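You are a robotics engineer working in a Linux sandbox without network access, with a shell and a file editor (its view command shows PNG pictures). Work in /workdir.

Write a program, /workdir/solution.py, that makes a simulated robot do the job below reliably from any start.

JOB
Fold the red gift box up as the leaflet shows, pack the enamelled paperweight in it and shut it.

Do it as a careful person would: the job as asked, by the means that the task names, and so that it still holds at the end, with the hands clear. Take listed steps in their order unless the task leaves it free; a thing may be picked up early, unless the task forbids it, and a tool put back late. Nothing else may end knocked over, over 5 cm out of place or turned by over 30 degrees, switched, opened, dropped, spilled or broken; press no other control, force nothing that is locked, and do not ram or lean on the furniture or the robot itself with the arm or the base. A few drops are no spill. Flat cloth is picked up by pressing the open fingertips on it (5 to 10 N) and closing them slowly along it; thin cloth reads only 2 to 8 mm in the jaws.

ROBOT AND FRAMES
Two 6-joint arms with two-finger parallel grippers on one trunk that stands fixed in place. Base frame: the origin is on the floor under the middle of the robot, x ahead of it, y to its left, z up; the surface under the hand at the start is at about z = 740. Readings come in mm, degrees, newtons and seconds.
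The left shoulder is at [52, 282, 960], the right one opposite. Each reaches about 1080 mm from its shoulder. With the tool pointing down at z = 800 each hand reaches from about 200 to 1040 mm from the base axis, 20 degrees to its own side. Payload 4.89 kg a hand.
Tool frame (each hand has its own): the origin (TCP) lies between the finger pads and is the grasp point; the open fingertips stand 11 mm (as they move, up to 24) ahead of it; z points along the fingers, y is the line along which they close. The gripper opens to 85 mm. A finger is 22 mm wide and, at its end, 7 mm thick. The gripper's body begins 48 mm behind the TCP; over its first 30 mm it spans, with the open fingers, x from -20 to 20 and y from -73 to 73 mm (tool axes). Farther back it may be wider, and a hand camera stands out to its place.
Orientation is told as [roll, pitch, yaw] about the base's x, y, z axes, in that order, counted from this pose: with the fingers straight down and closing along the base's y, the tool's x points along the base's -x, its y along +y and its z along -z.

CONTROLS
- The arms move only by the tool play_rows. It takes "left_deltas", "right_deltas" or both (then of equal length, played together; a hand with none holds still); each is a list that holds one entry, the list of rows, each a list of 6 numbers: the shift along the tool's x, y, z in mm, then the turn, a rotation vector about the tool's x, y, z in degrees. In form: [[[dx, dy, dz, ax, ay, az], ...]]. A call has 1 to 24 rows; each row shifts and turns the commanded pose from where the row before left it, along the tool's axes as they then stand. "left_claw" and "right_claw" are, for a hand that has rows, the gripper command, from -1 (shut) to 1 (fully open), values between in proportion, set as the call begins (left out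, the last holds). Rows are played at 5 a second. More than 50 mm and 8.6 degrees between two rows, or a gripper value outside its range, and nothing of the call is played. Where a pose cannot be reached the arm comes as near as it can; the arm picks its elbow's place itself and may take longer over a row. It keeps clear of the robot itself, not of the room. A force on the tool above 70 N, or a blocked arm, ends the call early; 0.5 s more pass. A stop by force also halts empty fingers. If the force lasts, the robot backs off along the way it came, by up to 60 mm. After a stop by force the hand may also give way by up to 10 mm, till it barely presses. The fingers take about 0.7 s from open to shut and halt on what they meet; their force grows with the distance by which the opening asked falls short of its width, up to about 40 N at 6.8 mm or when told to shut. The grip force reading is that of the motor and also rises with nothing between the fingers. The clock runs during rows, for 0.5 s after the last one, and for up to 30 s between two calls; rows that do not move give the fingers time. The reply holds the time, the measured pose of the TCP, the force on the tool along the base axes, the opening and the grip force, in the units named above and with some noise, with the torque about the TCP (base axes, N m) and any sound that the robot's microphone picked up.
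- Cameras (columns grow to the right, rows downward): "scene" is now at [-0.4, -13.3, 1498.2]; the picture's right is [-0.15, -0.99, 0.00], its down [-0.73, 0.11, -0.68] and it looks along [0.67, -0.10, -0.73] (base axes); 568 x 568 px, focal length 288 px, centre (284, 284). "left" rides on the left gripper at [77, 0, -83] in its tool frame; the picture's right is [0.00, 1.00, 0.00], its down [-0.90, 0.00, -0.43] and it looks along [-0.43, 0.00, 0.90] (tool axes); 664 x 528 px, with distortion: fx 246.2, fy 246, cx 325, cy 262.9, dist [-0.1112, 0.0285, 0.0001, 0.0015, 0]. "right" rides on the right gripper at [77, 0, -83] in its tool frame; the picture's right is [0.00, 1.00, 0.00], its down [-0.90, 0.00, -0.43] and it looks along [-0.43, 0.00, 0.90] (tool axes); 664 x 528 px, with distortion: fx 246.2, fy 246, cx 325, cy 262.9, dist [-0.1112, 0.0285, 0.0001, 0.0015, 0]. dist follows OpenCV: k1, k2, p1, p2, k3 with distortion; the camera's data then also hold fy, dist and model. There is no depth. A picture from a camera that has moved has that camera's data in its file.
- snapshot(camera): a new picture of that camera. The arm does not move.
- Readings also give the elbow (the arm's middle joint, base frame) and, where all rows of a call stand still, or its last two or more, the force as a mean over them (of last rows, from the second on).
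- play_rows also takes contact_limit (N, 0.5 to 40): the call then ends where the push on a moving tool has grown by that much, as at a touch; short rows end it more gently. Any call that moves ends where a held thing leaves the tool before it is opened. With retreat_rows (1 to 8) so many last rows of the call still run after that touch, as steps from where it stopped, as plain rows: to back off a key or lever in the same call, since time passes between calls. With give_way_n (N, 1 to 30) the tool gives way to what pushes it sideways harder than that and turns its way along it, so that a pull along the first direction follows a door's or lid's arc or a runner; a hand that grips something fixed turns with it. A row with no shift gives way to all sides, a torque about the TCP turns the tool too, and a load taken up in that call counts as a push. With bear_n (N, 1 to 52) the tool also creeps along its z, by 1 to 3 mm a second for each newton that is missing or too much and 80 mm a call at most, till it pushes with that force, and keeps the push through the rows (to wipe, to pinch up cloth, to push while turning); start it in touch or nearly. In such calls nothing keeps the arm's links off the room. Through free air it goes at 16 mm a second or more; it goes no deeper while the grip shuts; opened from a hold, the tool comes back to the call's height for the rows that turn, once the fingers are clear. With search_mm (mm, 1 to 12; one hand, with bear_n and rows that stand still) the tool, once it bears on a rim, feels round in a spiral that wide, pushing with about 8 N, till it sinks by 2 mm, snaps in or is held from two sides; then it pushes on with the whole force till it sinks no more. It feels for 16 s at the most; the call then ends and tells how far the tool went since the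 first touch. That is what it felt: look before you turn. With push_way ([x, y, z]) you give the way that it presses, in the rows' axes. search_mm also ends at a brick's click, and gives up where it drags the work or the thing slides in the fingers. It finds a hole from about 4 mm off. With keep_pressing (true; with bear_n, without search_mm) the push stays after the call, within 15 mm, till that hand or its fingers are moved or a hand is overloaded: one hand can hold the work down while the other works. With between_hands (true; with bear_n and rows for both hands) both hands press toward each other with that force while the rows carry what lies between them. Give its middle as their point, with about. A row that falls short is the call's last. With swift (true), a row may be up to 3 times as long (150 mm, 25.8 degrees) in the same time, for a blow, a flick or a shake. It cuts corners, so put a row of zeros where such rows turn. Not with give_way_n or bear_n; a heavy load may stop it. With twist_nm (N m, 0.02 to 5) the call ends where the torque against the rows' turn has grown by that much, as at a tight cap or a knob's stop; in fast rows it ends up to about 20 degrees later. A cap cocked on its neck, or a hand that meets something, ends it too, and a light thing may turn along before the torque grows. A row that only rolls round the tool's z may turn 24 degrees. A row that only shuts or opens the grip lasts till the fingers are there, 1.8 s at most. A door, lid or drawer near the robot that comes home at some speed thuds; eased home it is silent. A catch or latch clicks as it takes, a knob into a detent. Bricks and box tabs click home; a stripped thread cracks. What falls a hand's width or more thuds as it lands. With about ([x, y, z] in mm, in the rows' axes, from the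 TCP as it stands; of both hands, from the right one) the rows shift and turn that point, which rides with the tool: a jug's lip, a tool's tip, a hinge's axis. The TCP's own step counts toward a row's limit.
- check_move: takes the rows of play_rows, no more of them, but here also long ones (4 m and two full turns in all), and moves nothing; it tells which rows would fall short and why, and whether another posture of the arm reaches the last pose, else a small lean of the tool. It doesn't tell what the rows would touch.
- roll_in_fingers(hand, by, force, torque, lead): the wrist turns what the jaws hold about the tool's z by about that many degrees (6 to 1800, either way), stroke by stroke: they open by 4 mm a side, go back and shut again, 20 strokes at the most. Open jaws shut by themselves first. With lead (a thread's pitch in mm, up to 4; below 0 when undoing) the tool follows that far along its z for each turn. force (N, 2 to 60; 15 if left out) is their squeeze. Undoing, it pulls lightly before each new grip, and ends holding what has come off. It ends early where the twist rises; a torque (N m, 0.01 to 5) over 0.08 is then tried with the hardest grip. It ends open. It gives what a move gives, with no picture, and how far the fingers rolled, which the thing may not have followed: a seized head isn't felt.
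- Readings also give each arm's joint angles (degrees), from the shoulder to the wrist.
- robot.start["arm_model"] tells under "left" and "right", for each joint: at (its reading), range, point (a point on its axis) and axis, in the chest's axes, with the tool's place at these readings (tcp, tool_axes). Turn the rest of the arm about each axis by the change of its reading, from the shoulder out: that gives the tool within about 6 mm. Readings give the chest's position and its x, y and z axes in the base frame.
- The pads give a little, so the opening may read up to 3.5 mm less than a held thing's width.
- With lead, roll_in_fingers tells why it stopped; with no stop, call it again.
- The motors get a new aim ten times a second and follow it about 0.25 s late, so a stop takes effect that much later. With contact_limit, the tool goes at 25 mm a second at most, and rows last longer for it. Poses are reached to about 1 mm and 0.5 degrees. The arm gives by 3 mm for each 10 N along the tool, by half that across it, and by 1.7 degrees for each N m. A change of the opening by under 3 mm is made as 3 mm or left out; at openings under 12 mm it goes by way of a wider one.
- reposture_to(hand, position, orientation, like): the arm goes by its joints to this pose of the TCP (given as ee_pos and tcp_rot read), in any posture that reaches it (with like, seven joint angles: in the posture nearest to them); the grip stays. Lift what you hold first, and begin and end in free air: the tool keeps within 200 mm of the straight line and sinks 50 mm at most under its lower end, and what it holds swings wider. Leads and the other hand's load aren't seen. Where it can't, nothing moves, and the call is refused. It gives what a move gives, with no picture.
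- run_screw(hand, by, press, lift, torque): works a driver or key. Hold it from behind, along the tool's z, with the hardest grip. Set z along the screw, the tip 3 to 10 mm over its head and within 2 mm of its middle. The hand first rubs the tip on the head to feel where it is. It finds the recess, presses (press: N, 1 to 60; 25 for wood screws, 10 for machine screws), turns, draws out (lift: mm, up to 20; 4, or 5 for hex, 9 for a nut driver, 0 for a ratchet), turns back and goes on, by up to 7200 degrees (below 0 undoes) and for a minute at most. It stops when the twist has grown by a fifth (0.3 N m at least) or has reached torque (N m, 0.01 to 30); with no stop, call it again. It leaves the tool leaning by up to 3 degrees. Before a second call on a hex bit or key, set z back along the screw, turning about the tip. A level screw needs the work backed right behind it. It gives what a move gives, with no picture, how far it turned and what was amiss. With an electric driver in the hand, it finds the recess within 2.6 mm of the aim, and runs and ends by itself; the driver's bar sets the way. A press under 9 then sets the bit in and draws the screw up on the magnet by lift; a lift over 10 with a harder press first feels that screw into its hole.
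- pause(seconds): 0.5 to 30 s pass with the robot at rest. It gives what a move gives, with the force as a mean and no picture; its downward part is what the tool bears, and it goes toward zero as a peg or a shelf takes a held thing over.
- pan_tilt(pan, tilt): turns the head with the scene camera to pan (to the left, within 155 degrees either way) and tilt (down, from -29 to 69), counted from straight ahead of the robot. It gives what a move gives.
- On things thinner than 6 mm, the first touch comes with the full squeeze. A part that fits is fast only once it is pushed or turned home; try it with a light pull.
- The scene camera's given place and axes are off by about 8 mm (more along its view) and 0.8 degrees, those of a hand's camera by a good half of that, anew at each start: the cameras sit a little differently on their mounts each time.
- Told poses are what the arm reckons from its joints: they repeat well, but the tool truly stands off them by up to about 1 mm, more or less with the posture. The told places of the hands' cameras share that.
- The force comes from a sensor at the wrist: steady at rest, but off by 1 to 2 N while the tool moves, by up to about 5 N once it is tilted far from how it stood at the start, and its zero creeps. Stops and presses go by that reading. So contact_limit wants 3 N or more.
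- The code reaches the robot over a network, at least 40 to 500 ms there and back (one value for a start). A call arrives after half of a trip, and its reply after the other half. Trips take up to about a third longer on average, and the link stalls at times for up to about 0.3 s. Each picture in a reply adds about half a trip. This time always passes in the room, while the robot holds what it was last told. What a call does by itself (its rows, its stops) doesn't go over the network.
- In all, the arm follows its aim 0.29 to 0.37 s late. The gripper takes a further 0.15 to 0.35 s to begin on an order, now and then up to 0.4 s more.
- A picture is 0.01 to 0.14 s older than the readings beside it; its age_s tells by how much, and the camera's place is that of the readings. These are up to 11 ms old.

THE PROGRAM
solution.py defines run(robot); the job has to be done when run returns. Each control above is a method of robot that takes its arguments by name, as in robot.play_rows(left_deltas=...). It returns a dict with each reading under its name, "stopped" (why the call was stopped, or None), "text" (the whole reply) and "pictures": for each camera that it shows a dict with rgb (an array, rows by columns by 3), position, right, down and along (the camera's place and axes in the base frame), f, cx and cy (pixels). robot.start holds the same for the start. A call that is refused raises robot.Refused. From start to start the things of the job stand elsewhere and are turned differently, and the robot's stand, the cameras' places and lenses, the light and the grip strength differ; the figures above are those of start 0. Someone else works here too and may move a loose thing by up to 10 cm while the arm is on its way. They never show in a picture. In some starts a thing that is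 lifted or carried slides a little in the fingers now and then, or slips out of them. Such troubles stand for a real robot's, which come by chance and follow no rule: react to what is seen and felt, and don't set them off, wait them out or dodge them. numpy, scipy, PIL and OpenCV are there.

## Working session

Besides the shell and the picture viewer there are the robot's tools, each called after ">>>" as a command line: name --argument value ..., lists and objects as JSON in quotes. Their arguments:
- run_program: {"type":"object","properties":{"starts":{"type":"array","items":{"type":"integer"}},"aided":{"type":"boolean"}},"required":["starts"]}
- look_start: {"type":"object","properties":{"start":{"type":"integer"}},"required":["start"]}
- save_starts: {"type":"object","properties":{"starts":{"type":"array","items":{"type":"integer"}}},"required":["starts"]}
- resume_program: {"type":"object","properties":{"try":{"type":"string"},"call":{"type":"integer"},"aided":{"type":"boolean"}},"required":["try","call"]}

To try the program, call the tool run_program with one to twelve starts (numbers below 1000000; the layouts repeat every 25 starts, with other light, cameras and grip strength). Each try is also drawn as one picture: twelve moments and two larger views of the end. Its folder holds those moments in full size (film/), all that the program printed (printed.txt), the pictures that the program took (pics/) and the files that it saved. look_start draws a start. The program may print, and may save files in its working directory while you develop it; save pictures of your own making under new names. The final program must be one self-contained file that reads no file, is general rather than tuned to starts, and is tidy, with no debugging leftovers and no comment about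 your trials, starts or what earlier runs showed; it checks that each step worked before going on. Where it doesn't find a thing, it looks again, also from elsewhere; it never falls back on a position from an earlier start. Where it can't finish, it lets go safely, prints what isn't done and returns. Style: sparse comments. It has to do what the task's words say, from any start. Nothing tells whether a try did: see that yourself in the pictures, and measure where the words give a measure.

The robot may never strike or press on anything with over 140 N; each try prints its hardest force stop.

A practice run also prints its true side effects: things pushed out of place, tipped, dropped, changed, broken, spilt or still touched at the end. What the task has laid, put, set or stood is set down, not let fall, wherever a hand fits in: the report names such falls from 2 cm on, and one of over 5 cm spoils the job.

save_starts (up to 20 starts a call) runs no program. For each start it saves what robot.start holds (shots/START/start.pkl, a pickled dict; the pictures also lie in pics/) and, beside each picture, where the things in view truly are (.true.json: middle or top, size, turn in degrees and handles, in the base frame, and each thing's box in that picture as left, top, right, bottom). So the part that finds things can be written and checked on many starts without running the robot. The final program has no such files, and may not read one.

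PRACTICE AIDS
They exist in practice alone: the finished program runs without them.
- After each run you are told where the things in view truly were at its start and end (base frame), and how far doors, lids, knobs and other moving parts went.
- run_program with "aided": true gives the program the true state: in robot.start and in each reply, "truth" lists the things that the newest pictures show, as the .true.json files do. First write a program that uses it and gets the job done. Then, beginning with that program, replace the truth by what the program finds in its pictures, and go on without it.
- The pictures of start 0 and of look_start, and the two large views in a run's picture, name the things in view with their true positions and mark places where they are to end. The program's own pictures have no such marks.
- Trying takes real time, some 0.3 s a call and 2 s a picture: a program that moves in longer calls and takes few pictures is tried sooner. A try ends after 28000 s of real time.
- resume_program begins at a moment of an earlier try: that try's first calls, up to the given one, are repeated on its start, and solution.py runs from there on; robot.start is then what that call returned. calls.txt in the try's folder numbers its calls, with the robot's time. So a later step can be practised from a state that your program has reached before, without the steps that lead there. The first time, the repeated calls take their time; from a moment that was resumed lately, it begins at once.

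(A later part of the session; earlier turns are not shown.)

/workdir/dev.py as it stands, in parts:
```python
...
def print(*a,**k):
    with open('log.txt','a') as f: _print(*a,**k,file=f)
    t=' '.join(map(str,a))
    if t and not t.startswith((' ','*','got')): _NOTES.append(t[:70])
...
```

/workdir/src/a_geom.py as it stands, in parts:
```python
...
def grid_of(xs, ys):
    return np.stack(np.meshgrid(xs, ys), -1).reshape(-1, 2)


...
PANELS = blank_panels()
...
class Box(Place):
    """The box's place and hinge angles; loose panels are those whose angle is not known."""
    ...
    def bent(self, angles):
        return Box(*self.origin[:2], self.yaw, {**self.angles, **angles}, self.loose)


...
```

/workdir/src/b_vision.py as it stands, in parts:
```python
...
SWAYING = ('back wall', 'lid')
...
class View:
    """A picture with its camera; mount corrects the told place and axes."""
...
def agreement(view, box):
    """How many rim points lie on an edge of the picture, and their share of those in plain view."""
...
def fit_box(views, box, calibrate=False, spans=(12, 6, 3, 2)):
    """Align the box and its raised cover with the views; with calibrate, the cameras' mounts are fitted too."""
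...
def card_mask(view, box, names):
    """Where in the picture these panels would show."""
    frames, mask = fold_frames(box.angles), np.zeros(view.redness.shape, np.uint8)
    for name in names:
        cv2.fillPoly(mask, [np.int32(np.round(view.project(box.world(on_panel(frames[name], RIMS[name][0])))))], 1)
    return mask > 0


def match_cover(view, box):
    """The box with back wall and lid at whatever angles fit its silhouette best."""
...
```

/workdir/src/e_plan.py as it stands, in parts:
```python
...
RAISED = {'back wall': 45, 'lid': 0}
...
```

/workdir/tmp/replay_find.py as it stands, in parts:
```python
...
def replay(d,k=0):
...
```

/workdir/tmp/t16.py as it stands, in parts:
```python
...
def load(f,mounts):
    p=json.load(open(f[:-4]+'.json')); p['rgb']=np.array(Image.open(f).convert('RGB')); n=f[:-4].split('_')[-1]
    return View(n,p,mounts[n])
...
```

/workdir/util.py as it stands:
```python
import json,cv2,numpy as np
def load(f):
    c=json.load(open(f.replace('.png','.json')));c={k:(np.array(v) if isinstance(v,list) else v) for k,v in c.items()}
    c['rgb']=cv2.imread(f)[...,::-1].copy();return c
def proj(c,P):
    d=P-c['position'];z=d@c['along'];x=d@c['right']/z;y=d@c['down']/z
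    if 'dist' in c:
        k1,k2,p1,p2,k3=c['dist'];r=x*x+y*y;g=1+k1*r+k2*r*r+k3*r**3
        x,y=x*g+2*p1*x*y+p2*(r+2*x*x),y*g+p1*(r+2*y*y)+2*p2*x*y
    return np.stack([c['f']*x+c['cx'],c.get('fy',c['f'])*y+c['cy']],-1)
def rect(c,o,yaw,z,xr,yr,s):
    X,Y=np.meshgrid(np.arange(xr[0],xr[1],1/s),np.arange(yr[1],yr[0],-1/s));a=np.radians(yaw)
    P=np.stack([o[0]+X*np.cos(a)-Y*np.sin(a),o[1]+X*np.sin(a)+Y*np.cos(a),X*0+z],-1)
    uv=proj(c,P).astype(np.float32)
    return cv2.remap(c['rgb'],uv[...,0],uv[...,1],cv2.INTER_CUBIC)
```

```bash
cd /workdir && cat src/b_vision.py; cat tmp/replay_find.py; cat tmp/map.py
```

```text
# ---------------------------------------------------------------- seeing

RED = 0.27      # redness that parts the card from the table
SWAYING = ('back wall', 'lid')
MOUNT_ERROR = {'scene': (10.0, 1.0), LEFT: (5.0, 0.6), RIGHT: (5.0, 0.6)}


def sample(image, pixels, outside=np.nan):
    flat = np.float32(pixels).reshape(-1, 2)
    pad = -len(flat) % 512
    grid = np.r_[flat, np.zeros((pad, 2), np.float32)].reshape(-1, 512, 2)
    values = cv2.remap(image, grid, None, cv2.INTER_LINEAR, borderValue=(outside,) * 4)
    return values.reshape(-1, *image.shape[2:])[:len(flat)].reshape(pixels.shape[:-1] + image.shape[2:])


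class View:
    """A picture with its camera; mount corrects the told place and axes."""

    def __init__(self, name, picture, mount):
        self.name, self.mount = name, mount
        self.rgb = cv2.GaussianBlur(np.float32(picture['rgb']), (0, 0), 0.6)
        self.position = np.array(picture['position'], float)
        self.axes = np.array([picture[k] for k in ('right', 'down', 'along')], float)
        self.focal = np.array([picture['f'], picture.get('fy', picture['f'])])
        self.centre = np.array([picture['cx'], picture['cy']])
        self.dist = picture.get('dist', np.zeros(5))
        red, green, blue = np.moveaxis(self.rgb, -1, 0)
        self.redness = (red - green) / (red + green + 20)
        shaded_wood = (green > 25) & (green - blue > 0.1 * (green + blue + 20))
        self.clear = np.float32((self.redness < RED) & ((green > 55) | shaded_wood))
        # 1 on card, -1 on what is plainly not card, 0 on dark things such as the grippers
        self.evidence = np.float32(self.redness > RED) - self.clear

    def project(self, points):
        d = ((points - self.position) @ self.axes.T - self.mount[:3]) @ turn(self.mount[3:])
        depth = np.maximum(d[..., 2], 10.0)
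        x, y = np.clip(d[..., 0] / depth, -3, 3), np.clip(d[..., 1] / depth, -3, 3)
        k1, k2, p1, p2, k3 = self.dist
        r = x * x + y * y
        gain = 1 + r * (k1 + r * (k2 + r * k3))
        return np.stack([x * gain + 2 * p1 * x * y + p2 * (r + 2 * x * x),
                         y * gain + 2 * p2 * x * y + p1 * (r + 2 * y * y)], -1) * self.focal + self.centre

    def from_above(self, xs, ys, height=0.0):
        """The picture as it lies in a level plane; rows follow xs and columns ys."""
        grid = np.stack(np.meshgrid(xs, ys, [TABLE + height], indexing='ij'), -1)[:, :, 0]
        return sample(self.rgb, self.project(grid), 0)


def silhouette(view, box):
    """Box-frame points on the card's rim as the view sees it, their picture normals, and how they follow the cover."""
    frames = fold_frames(box.angles)
    swayed = [fold_frames({**box.angles, hinge: box.angles.get(hinge, 0) + 1}) for hinge in SWAYING]
    eye = box.local(view.position)
    cover = np.zeros(view.redness.shape, np.uint8)
    parts = []
    for name, (rim, out) in RIMS.items():
        axes, middles = frames[name][0], on_panel(frames[name], rim)
        ray = eye - middles.mean(0)
        facing, scale = ray @ axes[:, 2] / np.linalg.norm(ray), view.focal[0] / np.linalg.norm(ray)
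        spots = middles + axes[:, 2] * np.sign(facing) * CARD / 2
        pixels = view.project(box.world(spots))
        cv2.fillPoly(cover, [np.int32(np.round(pixels))], 1)
        if name in CUT_EDGES and abs(facing) < 0.12:
            cv2.polylines(cover, [np.int32(np.round(pixels))], True, 1, int(3 * CARD * scale) + 1)
        way = view.project(box.world(spots + out[:, ::-1] * [-1, 1] @ axes[:, :2].T)) - pixels
        size = np.linalg.norm(way, axis=1, keepdims=True) + 1e-9
        across = way[:, ::-1] * [1, -1] / size
        beyond = view.project(box.world(spots + out @ axes[:, :2].T)) - pixels
        parts.append((spots, across * np.sign((across * beyond).sum(1, keepdims=True)),
                      np.stack([on_panel(other[name], rim) - middles for other in swayed], -1),
                      (size[:, 0] > 0.3 * scale) & box.known(name)))
    points, normals, sway, plain = map(np.concatenate, zip(*parts))
    probes = view.project(box.world(points))[:, None] + normals[:, None] * np.array([[2.0], [4.5]])
    keep = plain & (sample(np.float32(cover), probes).max(1) < 0.5)
    return points[keep], normals[keep], sway[keep]


def find_edges(view, pixels, normals, span):
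    """Offset of the nearest step from card to background along each normal; nan where there is none."""
    steps = np.arange(-span - 3, span + 4.1, 0.5)
    probes = pixels[:, None] + normals[:, None] * steps[:, None]
    level = sample(view.redness, probes) - RED
    clear = sample(view.clear, probes, 0)
    inner, outer = level[:, 4:-9], level[:, 5:-8]
    step = (inner > 0) & (outer <= 0) & (level[:, :-13] > 0) & (clear[:, 13:] > 0.5)
    offsets = steps[4:-9] + 0.5 * inner / np.where(step, inner - outer, 1)
    nearest = np.where(step, np.abs(offsets), np.inf).argmin(1)
    rows = np.arange(len(pixels))
    return np.where(step[rows, nearest], offsets[rows, nearest], np.nan)


def agreement(view, box):
    """How many rim points lie on an edge of the picture, and their share of those in plain view."""
    points, normals, _ = silhouette(view, box)
    pixels = view.project(box.world(points))
    hits = np.abs(find_edges(view, pixels, normals, 2.5)) < 2.5
    misses = (sample(view.clear, pixels - 3 * normals, 0) > 0.5) | (sample(view.redness, pixels + 4 * normals) > RED)
    return hits.sum(), hits.sum() / max((hits | misses).sum(), 1)


def best_fit(view, boxes):
    return max(boxes, key=lambda box: np.prod(agreement(view, box)))


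def fit_box(views, box, calibrate=False, spans=(12, 6, 3, 2)):
    """Align the box and its raised cover with the views; with calibrate, the cameras' mounts are fitted too."""
    mounts = {view.name: view.mount for view in views} if calibrate else {}
    start = np.r_[box.origin[:2], box.yaw, [box.angles.get(hinge, 0) for hinge in SWAYING], np.zeros(6 * len(mounts))]
    spread = np.concatenate([[30, 30, 10], [4 if hinge in box.angles else 1e-3 for hinge in SWAYING]]
                            + [np.repeat(MOUNT_ERROR[name], 3) for name in mounts])
    values = np.concatenate([start[:5], *mounts.values()])

    def placed(v):
        for k, mount in enumerate(mounts.values()):
            mount[:] = v[5 + 6 * k:11 + 6 * k]
        return Box(*v[:3], {**box.angles, **{h: a for h, a in zip(SWAYING, v[3:5]) if h in box.angles}}, box.loose)

    for span in spans:
        now, matches = placed(values), []
        for view in views:
            points, normals, sway = silhouette(view, now)
            pixels = view.project(now.world(points))
            offsets = find_edges(view, pixels, normals, span)
            ok = np.isfinite(offsets)
            scale = 1 / np.hypot(1, np.minimum(points[ok, 2] / 45, 1)) / (span / 4)
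            matches.append((view, (points - sway @ values[3:5])[ok], sway[ok], normals[ok],
                            (pixels * normals).sum(1)[ok] + offsets[ok], scale))

        def errors(v):
            trial = placed(v)
            gaps = np.concatenate([((view.project(trial.world(points + sway @ v[3:5])) * normals).sum(1) - aim) * scale
                                   for view, points, sway, normals, aim, scale in matches])
            return np.r_[gaps / (1 + gaps ** 2 / 2) ** 0.3, (v - start) / spread]

        values = least_squares(errors, values, x_scale=spread, max_nfev=12).x
    return placed(values)


def search_box(view, near, shift, twist):
    """The best-fitting box within a shift and a twist of near."""
    frames = fold_frames(near.angles)
    spots = np.vstack([on_panel(frames[name], 0.85 * rim[::3] + 0.15 * rim.mean(0))
                       for name, (rim, _) in RIMS.items() if near.known(name)])
    evidence = cv2.GaussianBlur(view.evidence, (0, 0), 1.5)
    reach = np.arange(-shift, shift + 1, 8.0)
    shifts = np.pad(grid_of(reach, reach), ((0, 0), (0, 1)))
    found = []
    for turned in (near.child(0, 0, yaw) for yaw in np.arange(-twist, twist + 1, 5.0)):
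        scores = sample(evidence, view.project(turned.world(spots) + shifts[:, None]), 0).mean(1)
        found.append((scores.max(), Box(*(near.origin + shifts[scores.argmax()])[:2], turned.yaw, near.angles, near.loose)))
    boxes = [box for _, box in sorted(found, key=lambda item: -item[0])]
    rivals = [box for box in boxes if abs(wrap(box.yaw - boxes[0].yaw)) > 30]
    return best_fit(view, [fit_box([view], box) for box in boxes[:1] + rivals[:1]])


def card_mask(view, box, names):
    """Where in the picture these panels would show."""
    frames, mask = fold_frames(box.angles), np.zeros(view.redness.shape, np.uint8)
    for name in names:
        cv2.fillPoly(mask, [np.int32(np.round(view.project(box.world(on_panel(frames[name], RIMS[name][0])))))], 1)
    return mask > 0


def match_cover(view, box):
    """The box with back wall and lid at whatever angles fit its silhouette best."""
    def overlap(trial):
        return view.evidence[card_mask(view, trial, PANELS)].sum()

    trials = [box.bent(dict(zip(SWAYING, pair))) for pair in grid_of(np.arange(0, 91, 10), np.arange(0, 91, 10))]
    return best_fit(view, [fit_box([view], trial) for trial in sorted(trials, key=overlap)[-3:]])


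def find_blank(view):
    """The flat blank anywhere on the table, or None."""
    xs, ys = np.arange(150, 1200, 4.0), np.arange(-650, 650, 4.0)
    top = view.from_above(xs, ys, CARD)
    red = np.uint8((top[..., 0] - top[..., 1]) / (top[..., 0] + top[..., 1] + 20) > RED)
    red = cv2.morphologyEx(red, cv2.MORPH_OPEN, np.ones((5, 5), np.uint8))
    _, _, stats, middles = cv2.connectedComponentsWithStats(red)
    for blob in 1 + np.argsort(-stats[1:, cv2.CC_STAT_AREA])[:2]:
        box = search_box(view, Box(xs[0] + 4 * middles[blob, 1], ys[0] + 4 * middles[blob, 0], 0), 88, 180)
        hits, share = agreement(view, box)
        if hits > 90 and share > 0.7:
            return box
    return None
import sys,glob,os; sys.path.insert(0,'.')
from util import load
exec(''.join(open(f).read() for f in sorted(glob.glob('src/[a-f]_*.py'))))
np.set_printoptions(precision=1,suppress=True,linewidth=200)
def replay(d,k=0):
    fs=sorted(glob.glob(d+'/pics/*.png'))[3:]
    fs=fs[10*k:10*k+10]
    mounts={n:np.zeros(6) for n in MOUNT_ERROR}
    V=[View(f.split('_')[-1][:-4],load(f),mounts[f.split('_')[-1][:-4]]) for f in fs]
    box=find_blank(V[0]); scene=V[1]; rough=fit_box([scene],box)
    for v in V[2:]: box=search_box(v,box,64,5)
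    scene.mount[:3]=scene.axes@(box.world(MIDDLE)-rough.world(MIDDLE))
    box=fit_box(V[2:]+[scene],box,calibrate=True,spans=(16,10,6,3,2))
    return V,box,mounts,fs
if __name__=='__main__':
    for k in range(3):
        V,box,mounts,fs=replay('runs/091_start112',k)
        print(box.origin.round(1),round(box.yaw,2),[f"{h}/{s:.2f}" for h,s in (agreement(v,box) for v in V[1:])],mounts)
import sys,glob,pickle; sys.path.insert(0,'.')
exec(''.join(open(f).read() for f in sorted(glob.glob('src/[a-f]_*.py'))))
np.set_printoptions(precision=1,suppress=True,linewidth=200)
def state(f):
    st=pickle.load(open(f,'rb')); t=Table.__new__(Table); t.__dict__.update(st['table'])
    return t,Box(*st['box'],st['angles'],st['loose']),st
def draw(t,boxes,pts=(),room=None):
    room=t.room if room is None else room
    im=np.uint8(np.dstack([np.where(room<0,60,np.where(room<20,200,255))]*3))
    grid=np.stack(np.meshgrid(t.XS,t.YS,indexing='ij'),-1); im[t.support(grid)<0]//=2
    im=cv2.resize(im,None,fx=4,fy=4,interpolation=cv2.INTER_NEAREST)
    for b,c in boxes:
        fr=fold_frames(b.angles)
        for n,p in PANELS.items(): cv2.polylines(im,[np.int32(t.pixels(b.world(on_panel(fr[n],p[2])))*4)],True,c,1)
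    for P,c in pts: cv2.polylines(im,[np.int32(t.pixels(np.array(P,float))*4)],False,c,2)
    return im[::-1,::-1][350:,250:1150]
if __name__=='__main__':
    t,b,st=state(glob.glob('runs/094_start117/state_side-*')[0])
    a=np.radians(-75); L=[np.array([703,72])+k*210*np.array([np.cos(a),np.sin(a)])-96*np.array([-np.sin(a),np.cos(a)]) for k in(-1,1)]
    g=choose_place(t,b,['side-'],[],[b.yaw],2); print(g.origin,L)
    for p in (b,g): print(best_leeway(t,'side-',p.origin[None,:2],p.yaw),best_leeway(t,'side+',p.origin[None,:2],p.yaw),room_for(t,footprint({}),p.origin[None,:2],p.yaw))
    cv2.imwrite('tmp/a.png',draw(t,[(b,(0,0,255)),(b.moved(g),(0,160,0))],[(L,(255,0,0))]))
```

View /workdir/runs/098_start162/pics/496_right.png

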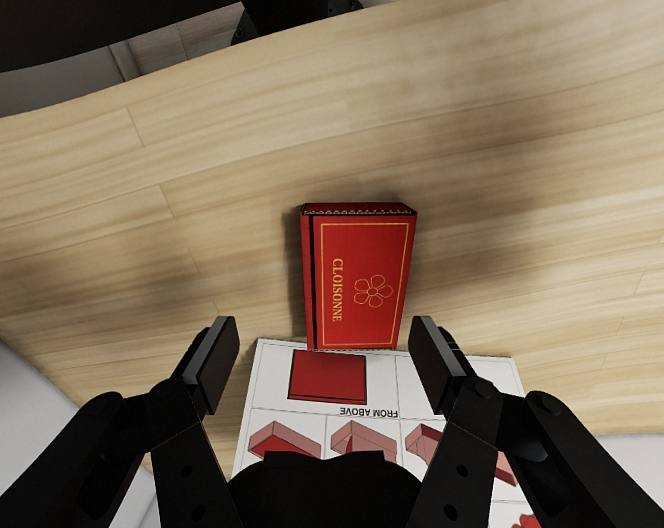

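```bash
cd /workdir && cat src/a_geom.py | sed -n 1,220p; cat > tmp/c162.py <<'E'
import sys; sys.path.insert(0,'tmp')
from replay_find import *
d='runs/098_start162'
V,box,mounts,fs=replay(d)
print(box.origin,box.yaw,mounts)
import pickle
pickle.dump(mounts,open('tmp/m162.pkl','wb'))
E
python3 tmp/c162.py
```

```text
"""Fold the red gift box, pack the paperweight in it and shut the lid."""
import re
from collections import namedtuple
from contextlib import suppress

import cv2
import numpy as np
from scipy.optimize import least_squares
from scipy.spatial.transform import Rotation

LEFT, RIGHT = 'left', 'right'
OTHER = {LEFT: RIGHT, RIGHT: LEFT}
SIGN = {LEFT: 1, RIGHT: -1}
TIP = 24.0      # shut fingertips ahead of the TCP
CARD = 2.7      # thickness of the card
HOVER = 130.0   # fingertip height for looking and travelling
TABLE = 740.0
BEAM = 185.0    # the robot's own frame reaches this far ahead
ASIDE = 370.0   # the hands park this far from the robot's middle
WALL = -420.0   # a wrist farther right than this may bring its forearm against the wall


class Trouble(Exception):
    """A step did not go as it should."""


class NoRoom(Trouble):
    """A hand could not get to its work."""


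class OutOfReach(NoRoom):
    """An arm fell short of a pose."""


def cs(degrees):
    return np.cos(np.radians(degrees)), np.sin(np.radians(degrees))


def wrap(degrees, low=-180.0):
    return (degrees - low) % 360.0 + low


def turn(vector):
    """Rotation matrix of a rotation vector in degrees."""
    return Rotation.from_rotvec(np.asarray(vector, float), degrees=True).as_matrix()


def grid_of(xs, ys):
    return np.stack(np.meshgrid(xs, ys), -1).reshape(-1, 2)


class Place:
    """A frame lying on the table."""

    def __init__(self, x, y, yaw, z):
        self.origin = np.array([x, y, z], float)
        self.yaw = yaw
        self.axes = turn([0, 0, yaw])

    def world(self, points):
        return np.asarray(points, float) @ self.axes.T + self.origin

    def local(self, points):
        return (np.asarray(points, float) - self.origin) @ self.axes

    def child(self, x, y, yaw):
        return Place(*self.world([x, y, 0])[:2], self.yaw + yaw, self.origin[2])

    def pose(self, x, y, z, azimuth, lean_x=0, lean_y=0):
        """Fingertip position, bearing of the hand's camera and lean of the tool, in the base frame."""
        return np.r_[self.world([x, y, z]), azimuth + self.yaw, self.axes[:2, :2] @ [lean_x, lean_y]]

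    def gap(self, other):
        """Roughly how far a point at the rim moves from this place to the other."""
        return np.linalg.norm(self.origin - other.origin) + 2 * abs(wrap(self.yaw - other.yaw))


def mirrored(half):
    return half + [(-x, y) for x, y in reversed(half)]


def blank_panels():
    """Parent, hinge (x, y, outward bearing) and outline of each panel; +y points to the lid."""
    panels = {
        'base': (None, None, mirrored([(91.5, -56.5), (91.5, 56.5)])),
        'front wall': ('base', (0, -56.5, -90), mirrored([(93, -101), (93, -55.2)])),
        'wall top': ('front wall', (0, -99.6, -90), mirrored([(88.5, -107.7), (88.5, -98.2)])),
        'inner wall': ('wall top', (0, -106.4, -90), mirrored(
            [(33, -147.5), (35, -151), (66, -151), (68, -147.5), (86, -147.5), (88.3, -106.4)])),
        'back wall': ('base', (0, 56.5, 90), mirrored([(91.7, 55.2), (91.7, 101)])),
        'lid': ('back wall', (0, 99.6, 90), mirrored([(87.5, 98.2), (87.5, 203)])),
        'flap': ('lid', (0, 203, 90), mirrored([(82, 203), (70.5, 238.5)])),
    }
    for s, end in ((1, '+'), (-1, '-')):
        def outline(*points):
            return [(s * x, y) for x, y in points][::s]
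        out = 90 - 90 * s
        panels['side' + end] = ('base', (s * 91.5, 0, out), outline(
            (91.5, -53.8), (134.7, -53.8), (134.7, 53.8), (91.5, 53.8)))
        panels['front ear' + end] = ('side' + end, (s * 114, -53.3, -90), outline(
            (94.7, -109.5), (123, -109.5), (133, -91), (133, -53.3), (94.7, -53.3)))
        panels['back ear' + end] = ('side' + end, (s * 114, 53.3, 90), outline(
            (94.7, 53.3), (133, 53.3), (133, 84), (124, 103), (94.7, 103)))
        panels['wing' + end] = ('lid', (s * 87, 164, out), outline(
            (87, 106), (99, 112), (109, 121), (117, 132), (122.5, 145), (122.5, 183), (87, 196.5)))
    return panels


PANELS = blank_panels()
ENDS = {'+': 1, '-': -1}
CUT_EDGES = {'flap': [(-66, 238.5), (66, 238.5)]}
for end, s in ENDS.items():
    CUT_EDGES.update({'side' + end: [(s * 134.7, -48), (s * 134.7, 48)],
                      'front ear' + end: [(s * 133, -68), (s * 133, -91), (s * 124, -108)],
                      'back ear' + end: [(s * 133, 66), (s * 133, 84), (s * 125, 101)],
                      'wing' + end: [(s * 90, 195.4), (s * 121, 183.6)]})


def along_outline(outline, spacing):
    """Points on an outline and their outward normals."""
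    points, normals = [], []
    corners = np.array(outline, float)
    for a, b in zip(corners, np.roll(corners, -1, 0)):
        length = np.linalg.norm(b - a)
        count = int(np.ceil(length / spacing))
        points += [a + (b - a) * (k + 0.5) / count for k in range(count)]
        normals += [np.array([b[1] - a[1], a[0] - b[0]]) / length] * count
    return np.array(points), np.array(normals)


def fold_frames(angles):
    """For each panel, the turn and shift that take its flat drawing to the box frame."""
    frames = {'base': (np.eye(3), np.array([0, 0, CARD / 2]))}
    for name, (parent, hinge, _) in PANELS.items():
        if parent:
            c, s = cs(hinge[2])
            bend = turn(np.array([s, -c, 0]) * angles.get(name, 0.0))
            point = np.array([hinge[0], hinge[1], 0.0])
            axes, shift = frames[parent]
            frames[name] = (axes @ bend, shift + axes @ (point - bend @ point))
    return frames


def on_panel(frame, flat):
    return np.asarray(flat, float) @ frame[0][:, :2].T + frame[1]


class Box(Place):
    """The box's place and hinge angles; loose panels are those whose angle is not known."""

    def __init__(self, x, y, yaw, angles=(), loose=()):
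        super().__init__(x, y, wrap(yaw), TABLE)
        self.angles, self.loose = dict(angles), set(loose)

    def known(self, name):
        return name is None or (name not in self.loose and self.known(PANELS[name][0]))

    def moved(self, place):
        return Box(*place.origin[:2], place.yaw, self.angles, self.loose)

    def bent(self, angles):
        return Box(*self.origin[:2], self.yaw, {**self.angles, **angles}, self.loose)


class Weight(Place):
    """The paperweight's place and how it lies."""

    FACES = {'upright': (34, 22), 'upside down': (44, 22), 'on edge': (22, 42)}  # width and height of what shows

    def __init__(self, x, y, yaw, z, lie):
        super().__init__(x, y, yaw, z)
        self.lie = lie


RIMS = {name: along_outline(panel[2], 6.0) for name, panel in PANELS.items()}
[392.9   4.7 740. ] 17.278725691220956 {'scene': array([ 7.2,  2.4, -6.4, -0.2, -0.5, -0.2]), 'left': array([-2.4,  2.4, -7.2, -0.1, -0. ,  0.8]), 'right': array([ 0.4, -2.9, -1.7,  0.2,  0.3,  0.2])}
```

```bash
cd /workdir && grep -n "RAISED\|^AFTER_SIDES\|^MIDDLE" src/*.py; cat > tmp/c162.py <<'E'
import sys,pickle; sys.path.insert(0,'tmp')
from replay_find import *
d='runs/098_start162'
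mounts=pickle.load(open('tmp/m162.pkl','rb'))
v=View('right',load(d+'/pics/496_right.png'),mounts['right'])
ang={'front wall':90,'wall top':88,'inner wall':92,'side+':90,'side-':90,'front ear+':90,'front ear-':90,'back ear+':90,'back ear-':90,'wing+':90,'wing-':90,'flap':90}
ang.update(RAISED)
print(ang)
def show(b): return (b.origin[:2].round(1),round(b.yaw,1),round(b.angles['back wall'],1),round(b.angles['lid'],1),agreement(v,b))
b0=Box(465,17,-12,ang)
shut=fit_box([v],b0.bent({'back wall':90,'lid':90}))
print('shut',show(shut))
for dx,dy in [(0,0),(5,0),(-5,0),(0,5),(0,-5),(8,0),(-8,0),(0,8),(0,-8),(12,0),(-12,0)]:
    b=Box(*(shut.origin[:2]+[dx,dy]),shut.yaw,ang)
    ov=lambda t: v.evidence[card_mask(v,t,PANELS)].sum()
    trials=[b.bent(dict(zip(SWAYING,p))) for p in grid_of(np.arange(0,91,10),np.arange(0,91,10))]
    top=sorted(trials,key=ov)[-3:]
    print(dx,dy,[(t.angles['back wall'],t.angles['lid'],ov(t)) for t in top],show(match_cover(v,b)))
E
python3 tmp/c162.py
```

```text
src/e_plan.py:6:AFTER_SIDES = ['front ear+', 'front ear-', 'back ear+', 'back ear-', 'front wall',
src/e_plan.py:8:RAISED = {'back wall': 45, 'lid': 0}
src/e_plan.py:9:MIDDLE = np.array([0.0, 44.0, 0.0])
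src/e_plan.py:50:        spots = [astride('lid', RAISED, 135 * s, y) for y in (230, 170)]
src/e_plan.py:51:        return [Station(LEFT, in_tray, spots + [on_wing(task, RAISED, angle, 170) for angle in (35, 60, 128)])]
src/e_plan.py:54:        'flap': Station(LEFT, in_tray, [astride('flap', RAISED, 0, 270),
src/f_job.py:472:        self.box.angles.update(RAISED)
{'front wall': 90, 'wall top': 88, 'inner wall': 92, 'side+': 90, 'side-': 90, 'front ear+': 90, 'front ear-': 90, 'back ear+': 90, 'back ear-': 90, 'wing+': 90, 'wing-': 90, 'flap': 90, 'back wall': 45, 'lid': 0}
shut (array([464.9,  14.5]), np.float64(-11.8), np.float64(85.5), np.float64(91.8), (np.int64(142), np.float64(0.9466666666666667)))
0 0 [(np.int64(80), np.int64(60), np.float32(14322.0)), (np.int64(90), np.int64(50), np.float32(14534.0)), (np.int64(90), np.int64(40), np.float32(14627.0))] (array([464.8,  14.5]), np.float64(-11.7), np.float64(85.4), np.float64(56.9), (np.int64(117), np.float64(0.8068965517241379)))
5 0 [(np.int64(90), np.int64(60), np.float32(13938.0)), (np.int64(90), np.int64(50), np.float32(14186.0)), (np.int64(90), np.int64(40), np.float32(14238.0))] (array([463.7,  14.6]), np.float64(-11.7), np.float64(85.5), np.float64(62.3), (np.int64(114), np.float64(0.7972027972027972)))
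-5 0 [(np.int64(90), np.int64(50), np.float32(13836.0)), (np.int64(80), np.int64(60), np.float32(13839.0)), (np.int64(90), np.int64(40), np.float32(13957.0))] (array([464.7,  14.5]), np.float64(-11.7), np.float64(85.6), np.float64(63.9), (np.int64(119), np.float64(0.8263888888888888)))
0 5 [(np.int64(90), np.int64(60), np.float32(13848.0)), (np.int64(90), np.int64(40), np.float32(14092.0)), (np.int64(90), np.int64(50), np.float32(14097.0))] (array([464.6,  14.5]), np.float64(-11.8), np.float64(85.6), np.float64(62.7), (np.int64(117), np.float64(0.823943661971831)))
0 -5 [(np.int64(80), np.int64(70), np.float32(13780.0)), (np.int64(80), np.int64(60), np.float32(14044.0)), (np.int64(80), np.int64(50), np.float32(14067.0))] (array([464.7,  14.5]), np.float64(-11.8), np.float64(85.7), np.float64(81.0), (np.int64(126), np.float64(0.8571428571428571)))
8 0 [(np.int64(90), np.int64(60), np.float32(13661.0)), (np.int64(90), np.int64(50), np.float32(13912.0)), (np.int64(90), np.int64(40), np.float32(13944.0))] (array([464.6,  14.5]), np.float64(-11.8), np.float64(85.6), np.float64(63.7), (np.int64(120), np.float64(0.8275862068965517)))
-8 0 [(np.int64(80), np.int64(60), np.float32(13449.0)), (np.int64(80), np.int64(50), np.float32(13468.0)), (np.int64(90), np.int64(40), np.float32(13469.0))] (array([463.7,  14.6]), np.float64(-11.7), np.float64(85.4), np.float64(62.4), (np.int64(114), np.float64(0.7972027972027972)))
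0 8 [(np.int64(90), np.int64(60), np.float32(13043.0)), (np.int64(90), np.int64(40), np.float32(13190.0)), (np.int64(90), np.int64(50), np.float32(13252.0))] (array([464.5,  14.6]), np.float64(-11.7), np.float64(85.6), np.float64(63.8), (np.int64(119), np.float64(0.8321678321678322)))
0 -8 [(np.int64(80), np.int64(60), np.float32(13303.0)), (np.int64(70), np.int64(70), np.float32(13303.0)), (np.int64(80), np.int64(50), np.float32(13405.0))] (array([463.7,  14.6]), np.float64(-11.8), np.float64(85.5), np.float64(70.5), (np.int64(114), np.float64(0.8142857142857143)))
12 0 [(np.int64(90), np.int64(60), np.float32(13742.0)), (np.int64(90), np.int64(50), np.float32(14004.0)), (np.int64(90), np.int64(40), np.float32(14017.0))] (array([464.7,  14.5]), np.float64(-11.8), np.float64(85.6), np.float64(62.5), (np.int64(117), np.float64(0.823943661971831)))
-12 0 [(np.int64(90), np.int64(40), np.float32(12806.0)), (np.int64(80), np.int64(60), np.float32(12952.0)), (np.int64(80), np.int64(50), np.float32(12980.0))] (array([464.8,  14.5]), np.float64(-11.8), np.float64(85.6), np.float64(63.6), (np.int64(118), np.float64(0.8251748251748252)))
```

```bash
cd /workdir && grep -l "lid stands open\|flap will not" runs/*/printed.txt runs/*/log.txt 2>/dev/null; ls -d runs/0[6-9]* | wc -l; ls runs | awk -F_ '{print $1}' | uniq -c | tail -45 | tr '\n' ' '
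```

```text
runs/098_start162/printed.txt
164
      1 054       6 055       1 056       1 057       1 058       1 059       1 060       1 061       1 062       1 063       1 064       1 065       1 066       1 067       1 068       1 069       6 070       6 071       1 072       1 073      12 074       4 075       1 076       1 077       1 078       1 079      12 080       1 081       1 082       1 083       1 084      12 085       1 086       1 087      12 088      12 089      12 090      12 091       2 092       1 093       2 094       1 095      12 096      12 097      12 098 
```

```bash
cd /workdir && cat src/c_scene.py src/d_arms.py
```

```text
WORKSPACE = Place(650, 0, 0, TABLE)


class Table:
    """Where the table top is and what stands on it, from a scene picture."""

    STEP = 4.0
    XS, YS = np.arange(100, 1250, STEP), np.arange(-700, 700, STEP)

    def __init__(self, view, box):
        top = view.from_above(self.XS, self.YS) + 8
        grid = np.stack(np.meshgrid(self.XS, self.YS, indexing='ij'), -1)
        middle = box.world([0, 44, 0])[:2]
        red = np.uint8((top[..., 0] - top[..., 1]) / (top[..., 0] + top[..., 1] + 4) > RED)
        _, blobs = cv2.connectedComponents(cv2.morphologyEx(red, cv2.MORPH_CLOSE, np.ones((3, 3), np.uint8)))
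        own = blobs[(np.linalg.norm(grid - middle, axis=-1) < 60) & (red > 0)]
        card = cv2.dilate(np.uint8(np.isin(blobs, own)), np.ones((5, 5), np.uint8)) > 0
        brightness = np.log(top[..., 1])
        self.inward, self.edge = self.front_edge(np.where(card, np.nan, brightness), middle)

        tint = cv2.GaussianBlur(np.log(top[..., 2]) - brightness, (0, 0), 1.0)
        depth, along = self.support(grid), (grid - middle) @ (self.inward[::-1] * [-1, 1])
        strip = ~card & (depth > 15) & (depth < 300) & (np.abs(along) < 450)
        terms = np.clip(along / 450, -1, 1)[..., None] ** np.arange(3)
        wood = strip
        for _ in range(4):
            excess = tint - terms @ np.linalg.lstsq(terms[wood], tint[wood], rcond=None)[0]
            wood = strip & (np.abs(excess) < 0.06)
        things = np.uint8((excess > 0.11) & ~card & (depth > 20))
        things = cv2.morphologyEx(things, cv2.MORPH_OPEN, np.ones((3, 3), np.uint8))
        things = cv2.morphologyEx(things, cv2.MORPH_CLOSE, np.ones((9, 9), np.uint8))
        things[self.XS < BEAM] = 1
        weight = find_weight(view, self, WORKSPACE, 520)
        offsets = np.abs((grid - weight.origin[:2]) @ weight.axes[:2, :2]) if weight else np.full(2, np.inf)
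        self.room = self.distances(things | (offsets < [70, 26]).all(-1))
        self.room_for_weight = self.distances(things & (offsets > [95, 48]).any(-1))

    def distances(self, things):
        outside, inside = (cv2.distanceTransform(mask, cv2.DIST_L2, 5) for mask in (1 - things, things))
        return self.STEP * (outside - inside)

    def pixels(self, points):
        return (points[..., 1::-1] - [self.YS[0], self.XS[0]]) / self.STEP

    def front_edge(self, brightness, middle):
        """The first long, straight step in brightness between the box and the robot."""
        depths, along = np.arange(10, 450, 2.0), np.arange(-400, 401, 8.0)
        bearings = np.arange(-60, 60.1, 0.5)
        steps = []
        for bearing in bearings:
            c, s = cs(bearing)
            lines = middle + depths[:, None, None] * [-c, -s] + along[:, None] * [-s, c]
            values = sample(brightness, self.pixels(lines))
            steps.append(np.abs(np.nan_to_num(np.clip(values[:-4] - values[4:], -0.3, 0.3)).mean(1)))
        steps = np.array(steps)
        first = (steps.max(0)[:-10] > 0.65 * steps.max()).argmax()
        near = steps[:, first:first + 10] * 0.98 ** np.arange(10)
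        k, d = np.unravel_index(near.argmax(), near.shape)
        inward = np.array(cs(bearings[k]))
        return inward, middle @ inward - depths[first + d + 2]

    def support(self, points):
        """How far points lie behind the table's front edge."""
        return points[..., :2] @ self.inward - self.edge

    def clearance(self, points, for_weight=False):
        return sample(self.room_for_weight if for_weight else self.room, self.pixels(points), 0)


def find_weight(view, table, near, shift, tumbled=False):
    """The paperweight within a shift of near, told by its blue top or, if it may have tumbled, by its wood."""
    light = np.log(view.rgb + 12)
    blueness = np.clip(2 * light[..., 2] - light[..., 0] - light[..., 1], -0.8, None)
    # The robot's joint caps are blue too, but much paler.
    blueness[cv2.blur(np.float32((blueness > 0.3) & (view.rgb[..., 1] > 80)), (5, 5)) > 0.9] = -0.8
    brownness = np.clip(1.1 - 12 * np.abs(view.redness - 0.26) - 2 * (view.rgb[..., 1] < 25), -0.8, None, dtype=np.float32)

    def best(lie, centre, shift, step, twists):
        likeness, (width, height) = np.minimum(blueness if lie == 'upright' else brownness, 0.6), Weight.FACES[lie]
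        reach = np.arange(-shift - 90, shift + 91, step)
        grid = np.stack(np.meshgrid(reach, reach, [height], indexing='ij'), -1)[:, :, 0]
        found = []
        for twist in twists:
            place = centre.child(0, 0, twist)
            top = np.nan_to_num(sample(likeness, view.project(place.world(grid))), nan=-0.5)

            def patch(length, width, x=0, y=0):
                mean = cv2.blur(top, (2 * round(width / step / 2) + 1, 2 * round(length / step / 2) + 1))
                return np.roll(mean, (round(x / step), round(y / step)), (0, 1))
            around = [patch(120, 8, y=k * (width / 2 + 7)) for k in (-1, 1)] + [patch(8, width - 4, x=d) for d in (-68, 68)]
            scores = patch(120, width - 4) - (np.max(around, 0) + np.mean(around, 0)) / 2
            scores[(np.abs(grid[..., :2]).max(-1) > shift) | (table.support(place.world(grid)) < 0)] = -9
            found.append((scores.max(), place.child(*grid.reshape(-1, 3)[scores.argmax(), :2], 0)))
        return max(found, key=lambda item: item[0])

    def credible(score, place, lie):
        if lie != 'upright':
            return score > 0.6
        top = np.pad(grid_of(np.arange(-58, 59, 2.0), np.arange(-15, 16, 2.0)), ((0, 0), (0, 1))) + [0, 0, 22]
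        middling, bluest = np.percentile(sample(blueness, view.project(place.world(top)), 0), [50, 90])
        return score > 0.22 and (view.name == 'scene' or bluest > max(middling + 0.3, 0.2))

    lies = Weight.FACES if tumbled else ['upright']
    found = [(*best(lie, best(lie, near, shift, 4.0, range(0, 180, 6))[1], 8, 1.0, range(-6, 7)), lie) for lie in lies]
    found = [item for item in found if credible(*item)]
    if not found:
        return None
    _, place, lie = max(found, key=lambda item: item[0] * (1.5 if item[2] == 'upright' else 1))
    return Weight(*place.origin[:2], near.yaw + wrap(2 * (place.yaw - near.yaw)) / 2, near.origin[2], lie)


def read_angle(view, box, name):
    """The angle at which a panel's cut edge shows as a pale line on the card or as its rim; 0 if it does not show."""
    card = np.clip((view.redness - 0.15) / 0.25, 0, 1)
    # A wing's edge runs out from its hinge, so its direction tells more than its place.
    shifts = np.arange(-5, 5.1, 0.5) if 'wing' in name else [0]

    def plainness(angle, start, end):
        points = box.world(on_panel(fold_frames({**box.angles, name: angle})[name], np.linspace(start, end, 24)))
        pixels = view.project(points)
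        way = pixels[-1] - pixels[0]
        width = max(2.5, 3.5 * view.focal[0] / np.linalg.norm(points[12] - view.position))
        offsets = np.add.outer([0, width, -width], shifts)
        probes = pixels + offsets[..., None, None] * way[::-1] * [1, -1] / np.linalg.norm(way)
        line, *flanks = sample(view.redness, probes, 0).mean(-1)
        rim, *around = sample(card, probes, 0).mean(-1)
        return np.max(4 * np.maximum(np.min(flanks, 0) - line, 0) + (np.mean(around, 0) - rim) * ('ear' not in name))

    beside = ~card_mask(view, box, [other for other, panel in PANELS.items() if name not in (other, panel[0])])
    candidates, edge = np.arange(0, 126, 1.5), CUT_EDGES[name]
    masks = [card_mask(view, box.bent({name: angle}), [name]) for angle in candidates]
    area = max(mask.sum() for mask in masks) + 1
    scores = [sum(plainness(angle, *ends) for ends in zip(edge, edge[1:])) + view.evidence[mask & beside].sum() / area
              for angle, mask in zip(candidates, masks)]
    scores = np.convolve(scores, np.ones(3) / 3, 'same')
    return candidates[scores.argmax()] if scores.max() > 0.1 else 0.0


# ---------------------------------------------------------------- moving

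DOWN = np.diag([-1.0, 1.0, -1.0])
SHOULDER = np.array([60.0, 420.0, 960.0])


def tool_axes(pose):
    return turn([-pose[5], pose[4], 0]) @ turn([0, 0, pose[3] - 180]) @ DOWN


def pose_of(tip, camera, ahead):
    """The pose of a tool whose x and z axes are camera and ahead."""
    slant = np.linalg.norm(ahead[:2]) + 1e-9
    lean = -ahead[:2] / slant * np.degrees(np.arctan2(slant, -ahead[2]))
    x, y, _ = turn([lean[1], -lean[0], 0]) @ camera
    return np.r_[tip, np.degrees(np.arctan2(y, x)), lean]


def astride(panel, angles, x, y, off=0, tilt=0):
    """Box-frame pose of fingers that straddle a panel of the cover from above; tilt leans them toward its +x."""
    axes, shift = fold_frames(angles)[panel]
    c, s = cs(tilt)
    return pose_of(axes @ [x, y, off] + shift, axes @ [-c, s, 0], axes @ [-s, -c, 0])


def leaning(bearing, angle):
    """Camera bearing and lean of a tool whose top and camera point the same way."""
    c, s = cs(bearing)
    return bearing, angle * c, angle * s


def at_height(pose, z):
    return np.r_[pose[:2], TABLE + z, pose[3:]]


def short_tips(opening):
    """How far open fingertips stand behind shut ones."""
    return np.interp(opening, [20, 43, 60, 72, 85], [0, 1, 3.7, 7, 13])


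def upward(poses):
    lean = np.radians(poses[..., 4:])
    size = np.linalg.norm(lean, axis=-1, keepdims=True)
    return np.concatenate([lean * np.sinc(size / np.pi), np.cos(size)], -1)


def wrist(poses):
    return poses[..., :3] + 266 * upward(poses)


def posture(hand, poses):
    """Bearing of the arm's plane, and millimetres to spare before the arm is stretched out or folded up."""
    up = upward(poses)
    x, y, z = np.moveaxis(wrist(poses) - SHOULDER * [1, SIGN[hand], 1], -1, 0)
    radius = np.maximum(np.hypot(x, y), 134)
    bearing = np.arctan2(y, x) + SIGN[hand] * np.arcsin(133 / radius)
    tilt = np.arctan2(up[..., 0] * np.cos(bearing) + up[..., 1] * np.sin(bearing), up[..., 2])
    ahead = np.sqrt(radius ** 2 - 133 ** 2) - 100 * np.cos(tilt)
    stretch = np.hypot(ahead, z + 100 * np.sin(tilt))
    return np.degrees(bearing), np.min([805 - stretch, stretch - 160, radius - 285], 0)


def reach(hand, poses):
    """Millimetres to spare, the other shoulder and the wrist's roll included."""
    bearing, spare = posture(hand, poses)
    apart = np.linalg.norm(wrist(poses)[..., :2] - SHOULDER[:2] * [1, -SIGN[hand]], axis=-1)
    return np.min([spare, apart - 310, 3 * (np.abs(wrap(poses[..., 3] - bearing)) - 12)], 0)


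def within_reach(hand, pose):
    """The pose, drawn toward the middle of the arm's range as far as need be."""
    pose = pose.copy()
    for _ in range(30):
        if posture(hand, pose)[1] < 5:
            pose[:2] += 0.04 * ([500, 150 * SIGN[hand]] - pose[:2])
    return pose


def unwound(hand, pose):
    return np.r_[pose[:3], wrap(pose[3], posture(hand, pose)[0]), pose[4:]]


def row_between(a, b):
    before, after = tool_axes(a), tool_axes(b)
    shift = b[:3] - a[:3] - TIP * (after[:, 2] - before[:, 2])
    return np.r_[shift @ before, Rotation.from_matrix(before.T @ after).as_rotvec(degrees=True)].tolist()


class Arms:
    """Moves the hands through poses as Place.pose gives them."""

    def __init__(self, robot):
        self.robot, self.now = robot, robot.start
        self.aim = {hand: self.measured(hand) for hand in SIGN}
        self.clicks = 0

    def measured(self, hand):
        axes = Rotation.from_euler('xyz', self.now[hand + '_tcp_rot'], degrees=True).as_matrix() @ DOWN
        return unwound(hand, pose_of(self.now[hand + '_ee_pos'] + TIP * axes[:, 2], axes[:, 0], axes[:, 2]))

    def force(self, hand):
        return np.array(self.now[hand + '_force'])

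    def width(self, hand):
        return self.now[hand + '_width']

    def note(self, reply):
        self.now = reply
        self.clicks += sum(line.count('click') for line in reply['text'].splitlines() if line.startswith('heard'))

    def pause(self, seconds):
        self.note(self.robot.pause(seconds=seconds))

    def check(self, hand, path):
        picks = [path[k] for k in np.unique(np.linspace(0, len(path) - 1, 25).round().astype(int))]
        rows = [row_between(a, b) for a, b in zip(picks, picks[1:])]
        verdict = self.robot.check_move(**{hand + '_deltas': [rows]})['text']
        if 'would fall short' in verdict:
            raise OutOfReach(verdict)

    def move(self, hand, *poses, step=45.0, opening=None, rest=0, carrying=False, **options):
        """Go straight from pose to pose; tells whether a contact limit ended the move."""
        path = [self.aim[hand]]
        for pose in poses:
            gap = unwound(hand, pose) - path[-1]
            count = max(np.linalg.norm(gap[:3]) / step, (abs(gap[3]) + np.linalg.norm(gap[4:])) / 8, 1)
            path += list(np.linspace(path[-1], path[-1] + gap, int(np.ceil(count)) + 1)[1:])
        if 'bear_n' not in options and np.linalg.norm(wrist(path[-1]) - wrist(path[0])) > 100:
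            self.check(hand, path)
        path = path[1:] + path[-1:] * rest
        if opening is not None:
            options[hand + '_claw'] = opening / 42.5 - 1
        while path:
            part, path = path[:24], path[24:]
            rows = [row_between(a, b) for a, b in zip([self.aim[hand]] + part, part)]
            self.note(self.robot.play_rows(**{hand + '_deltas': [rows]}, **options))
            stopped, short = self.now['stopped'], re.search('.*out of reach.*', self.now['text'])
            self.aim[hand] = self.measured(hand) if stopped or short or 'bear_n' in options else part[-1]
            if short:
                raise OutOfReach(short.group())
            if stopped and 'held thing' in stopped and not carrying:
                # Card that springs off an open finger is reported like a dropped thing.
                row = re.search(r'row (\d+)', stopped)
                path = part[int(row.group(1)) - 1 if row else -1:] + path
                path.insert(0, (self.aim[hand] + path[0]) / 2)
            elif stopped and 'as was asked' in stopped:
                return True
            elif stopped:
                raise Trouble(stopped)
        return False

    def settle(self, hand, *poses, **options):
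        """A move that ends in free air, where the aim is tied to the measured pose again."""
        touched = self.move(hand, *poses, rest=1, **options)
        self.aim[hand] = self.measured(hand)
        return touched

    def grip(self, hand, opening):
        self.move(hand, rest=4, opening=opening)

    def rise(self, hand, height):
        if self.measured(hand)[2] < TABLE + height - 10:
            self.settle(hand, within_reach(hand, at_height(self.aim[hand], height)), step=30)

    def descend(self, hand, pose, careful_from=60):
        """Down to a pose that should be in free air, feeling the way over the last stretch."""
        self.move(hand, at_height(pose, max(careful_from, pose[2] - TABLE)))
        if self.settle(hand, pose, step=10, contact_limit=6):
            raise NoRoom(f'the {hand} hand met something on its way down')

    def bear(self, hand, force, *poses, **options):
        down = (tool_axes(self.aim[hand]).T @ [0, 0, -1]).tolist()
        self.move(hand, *poses, rest=3, bear_n=force, push_way=down, **options)
```

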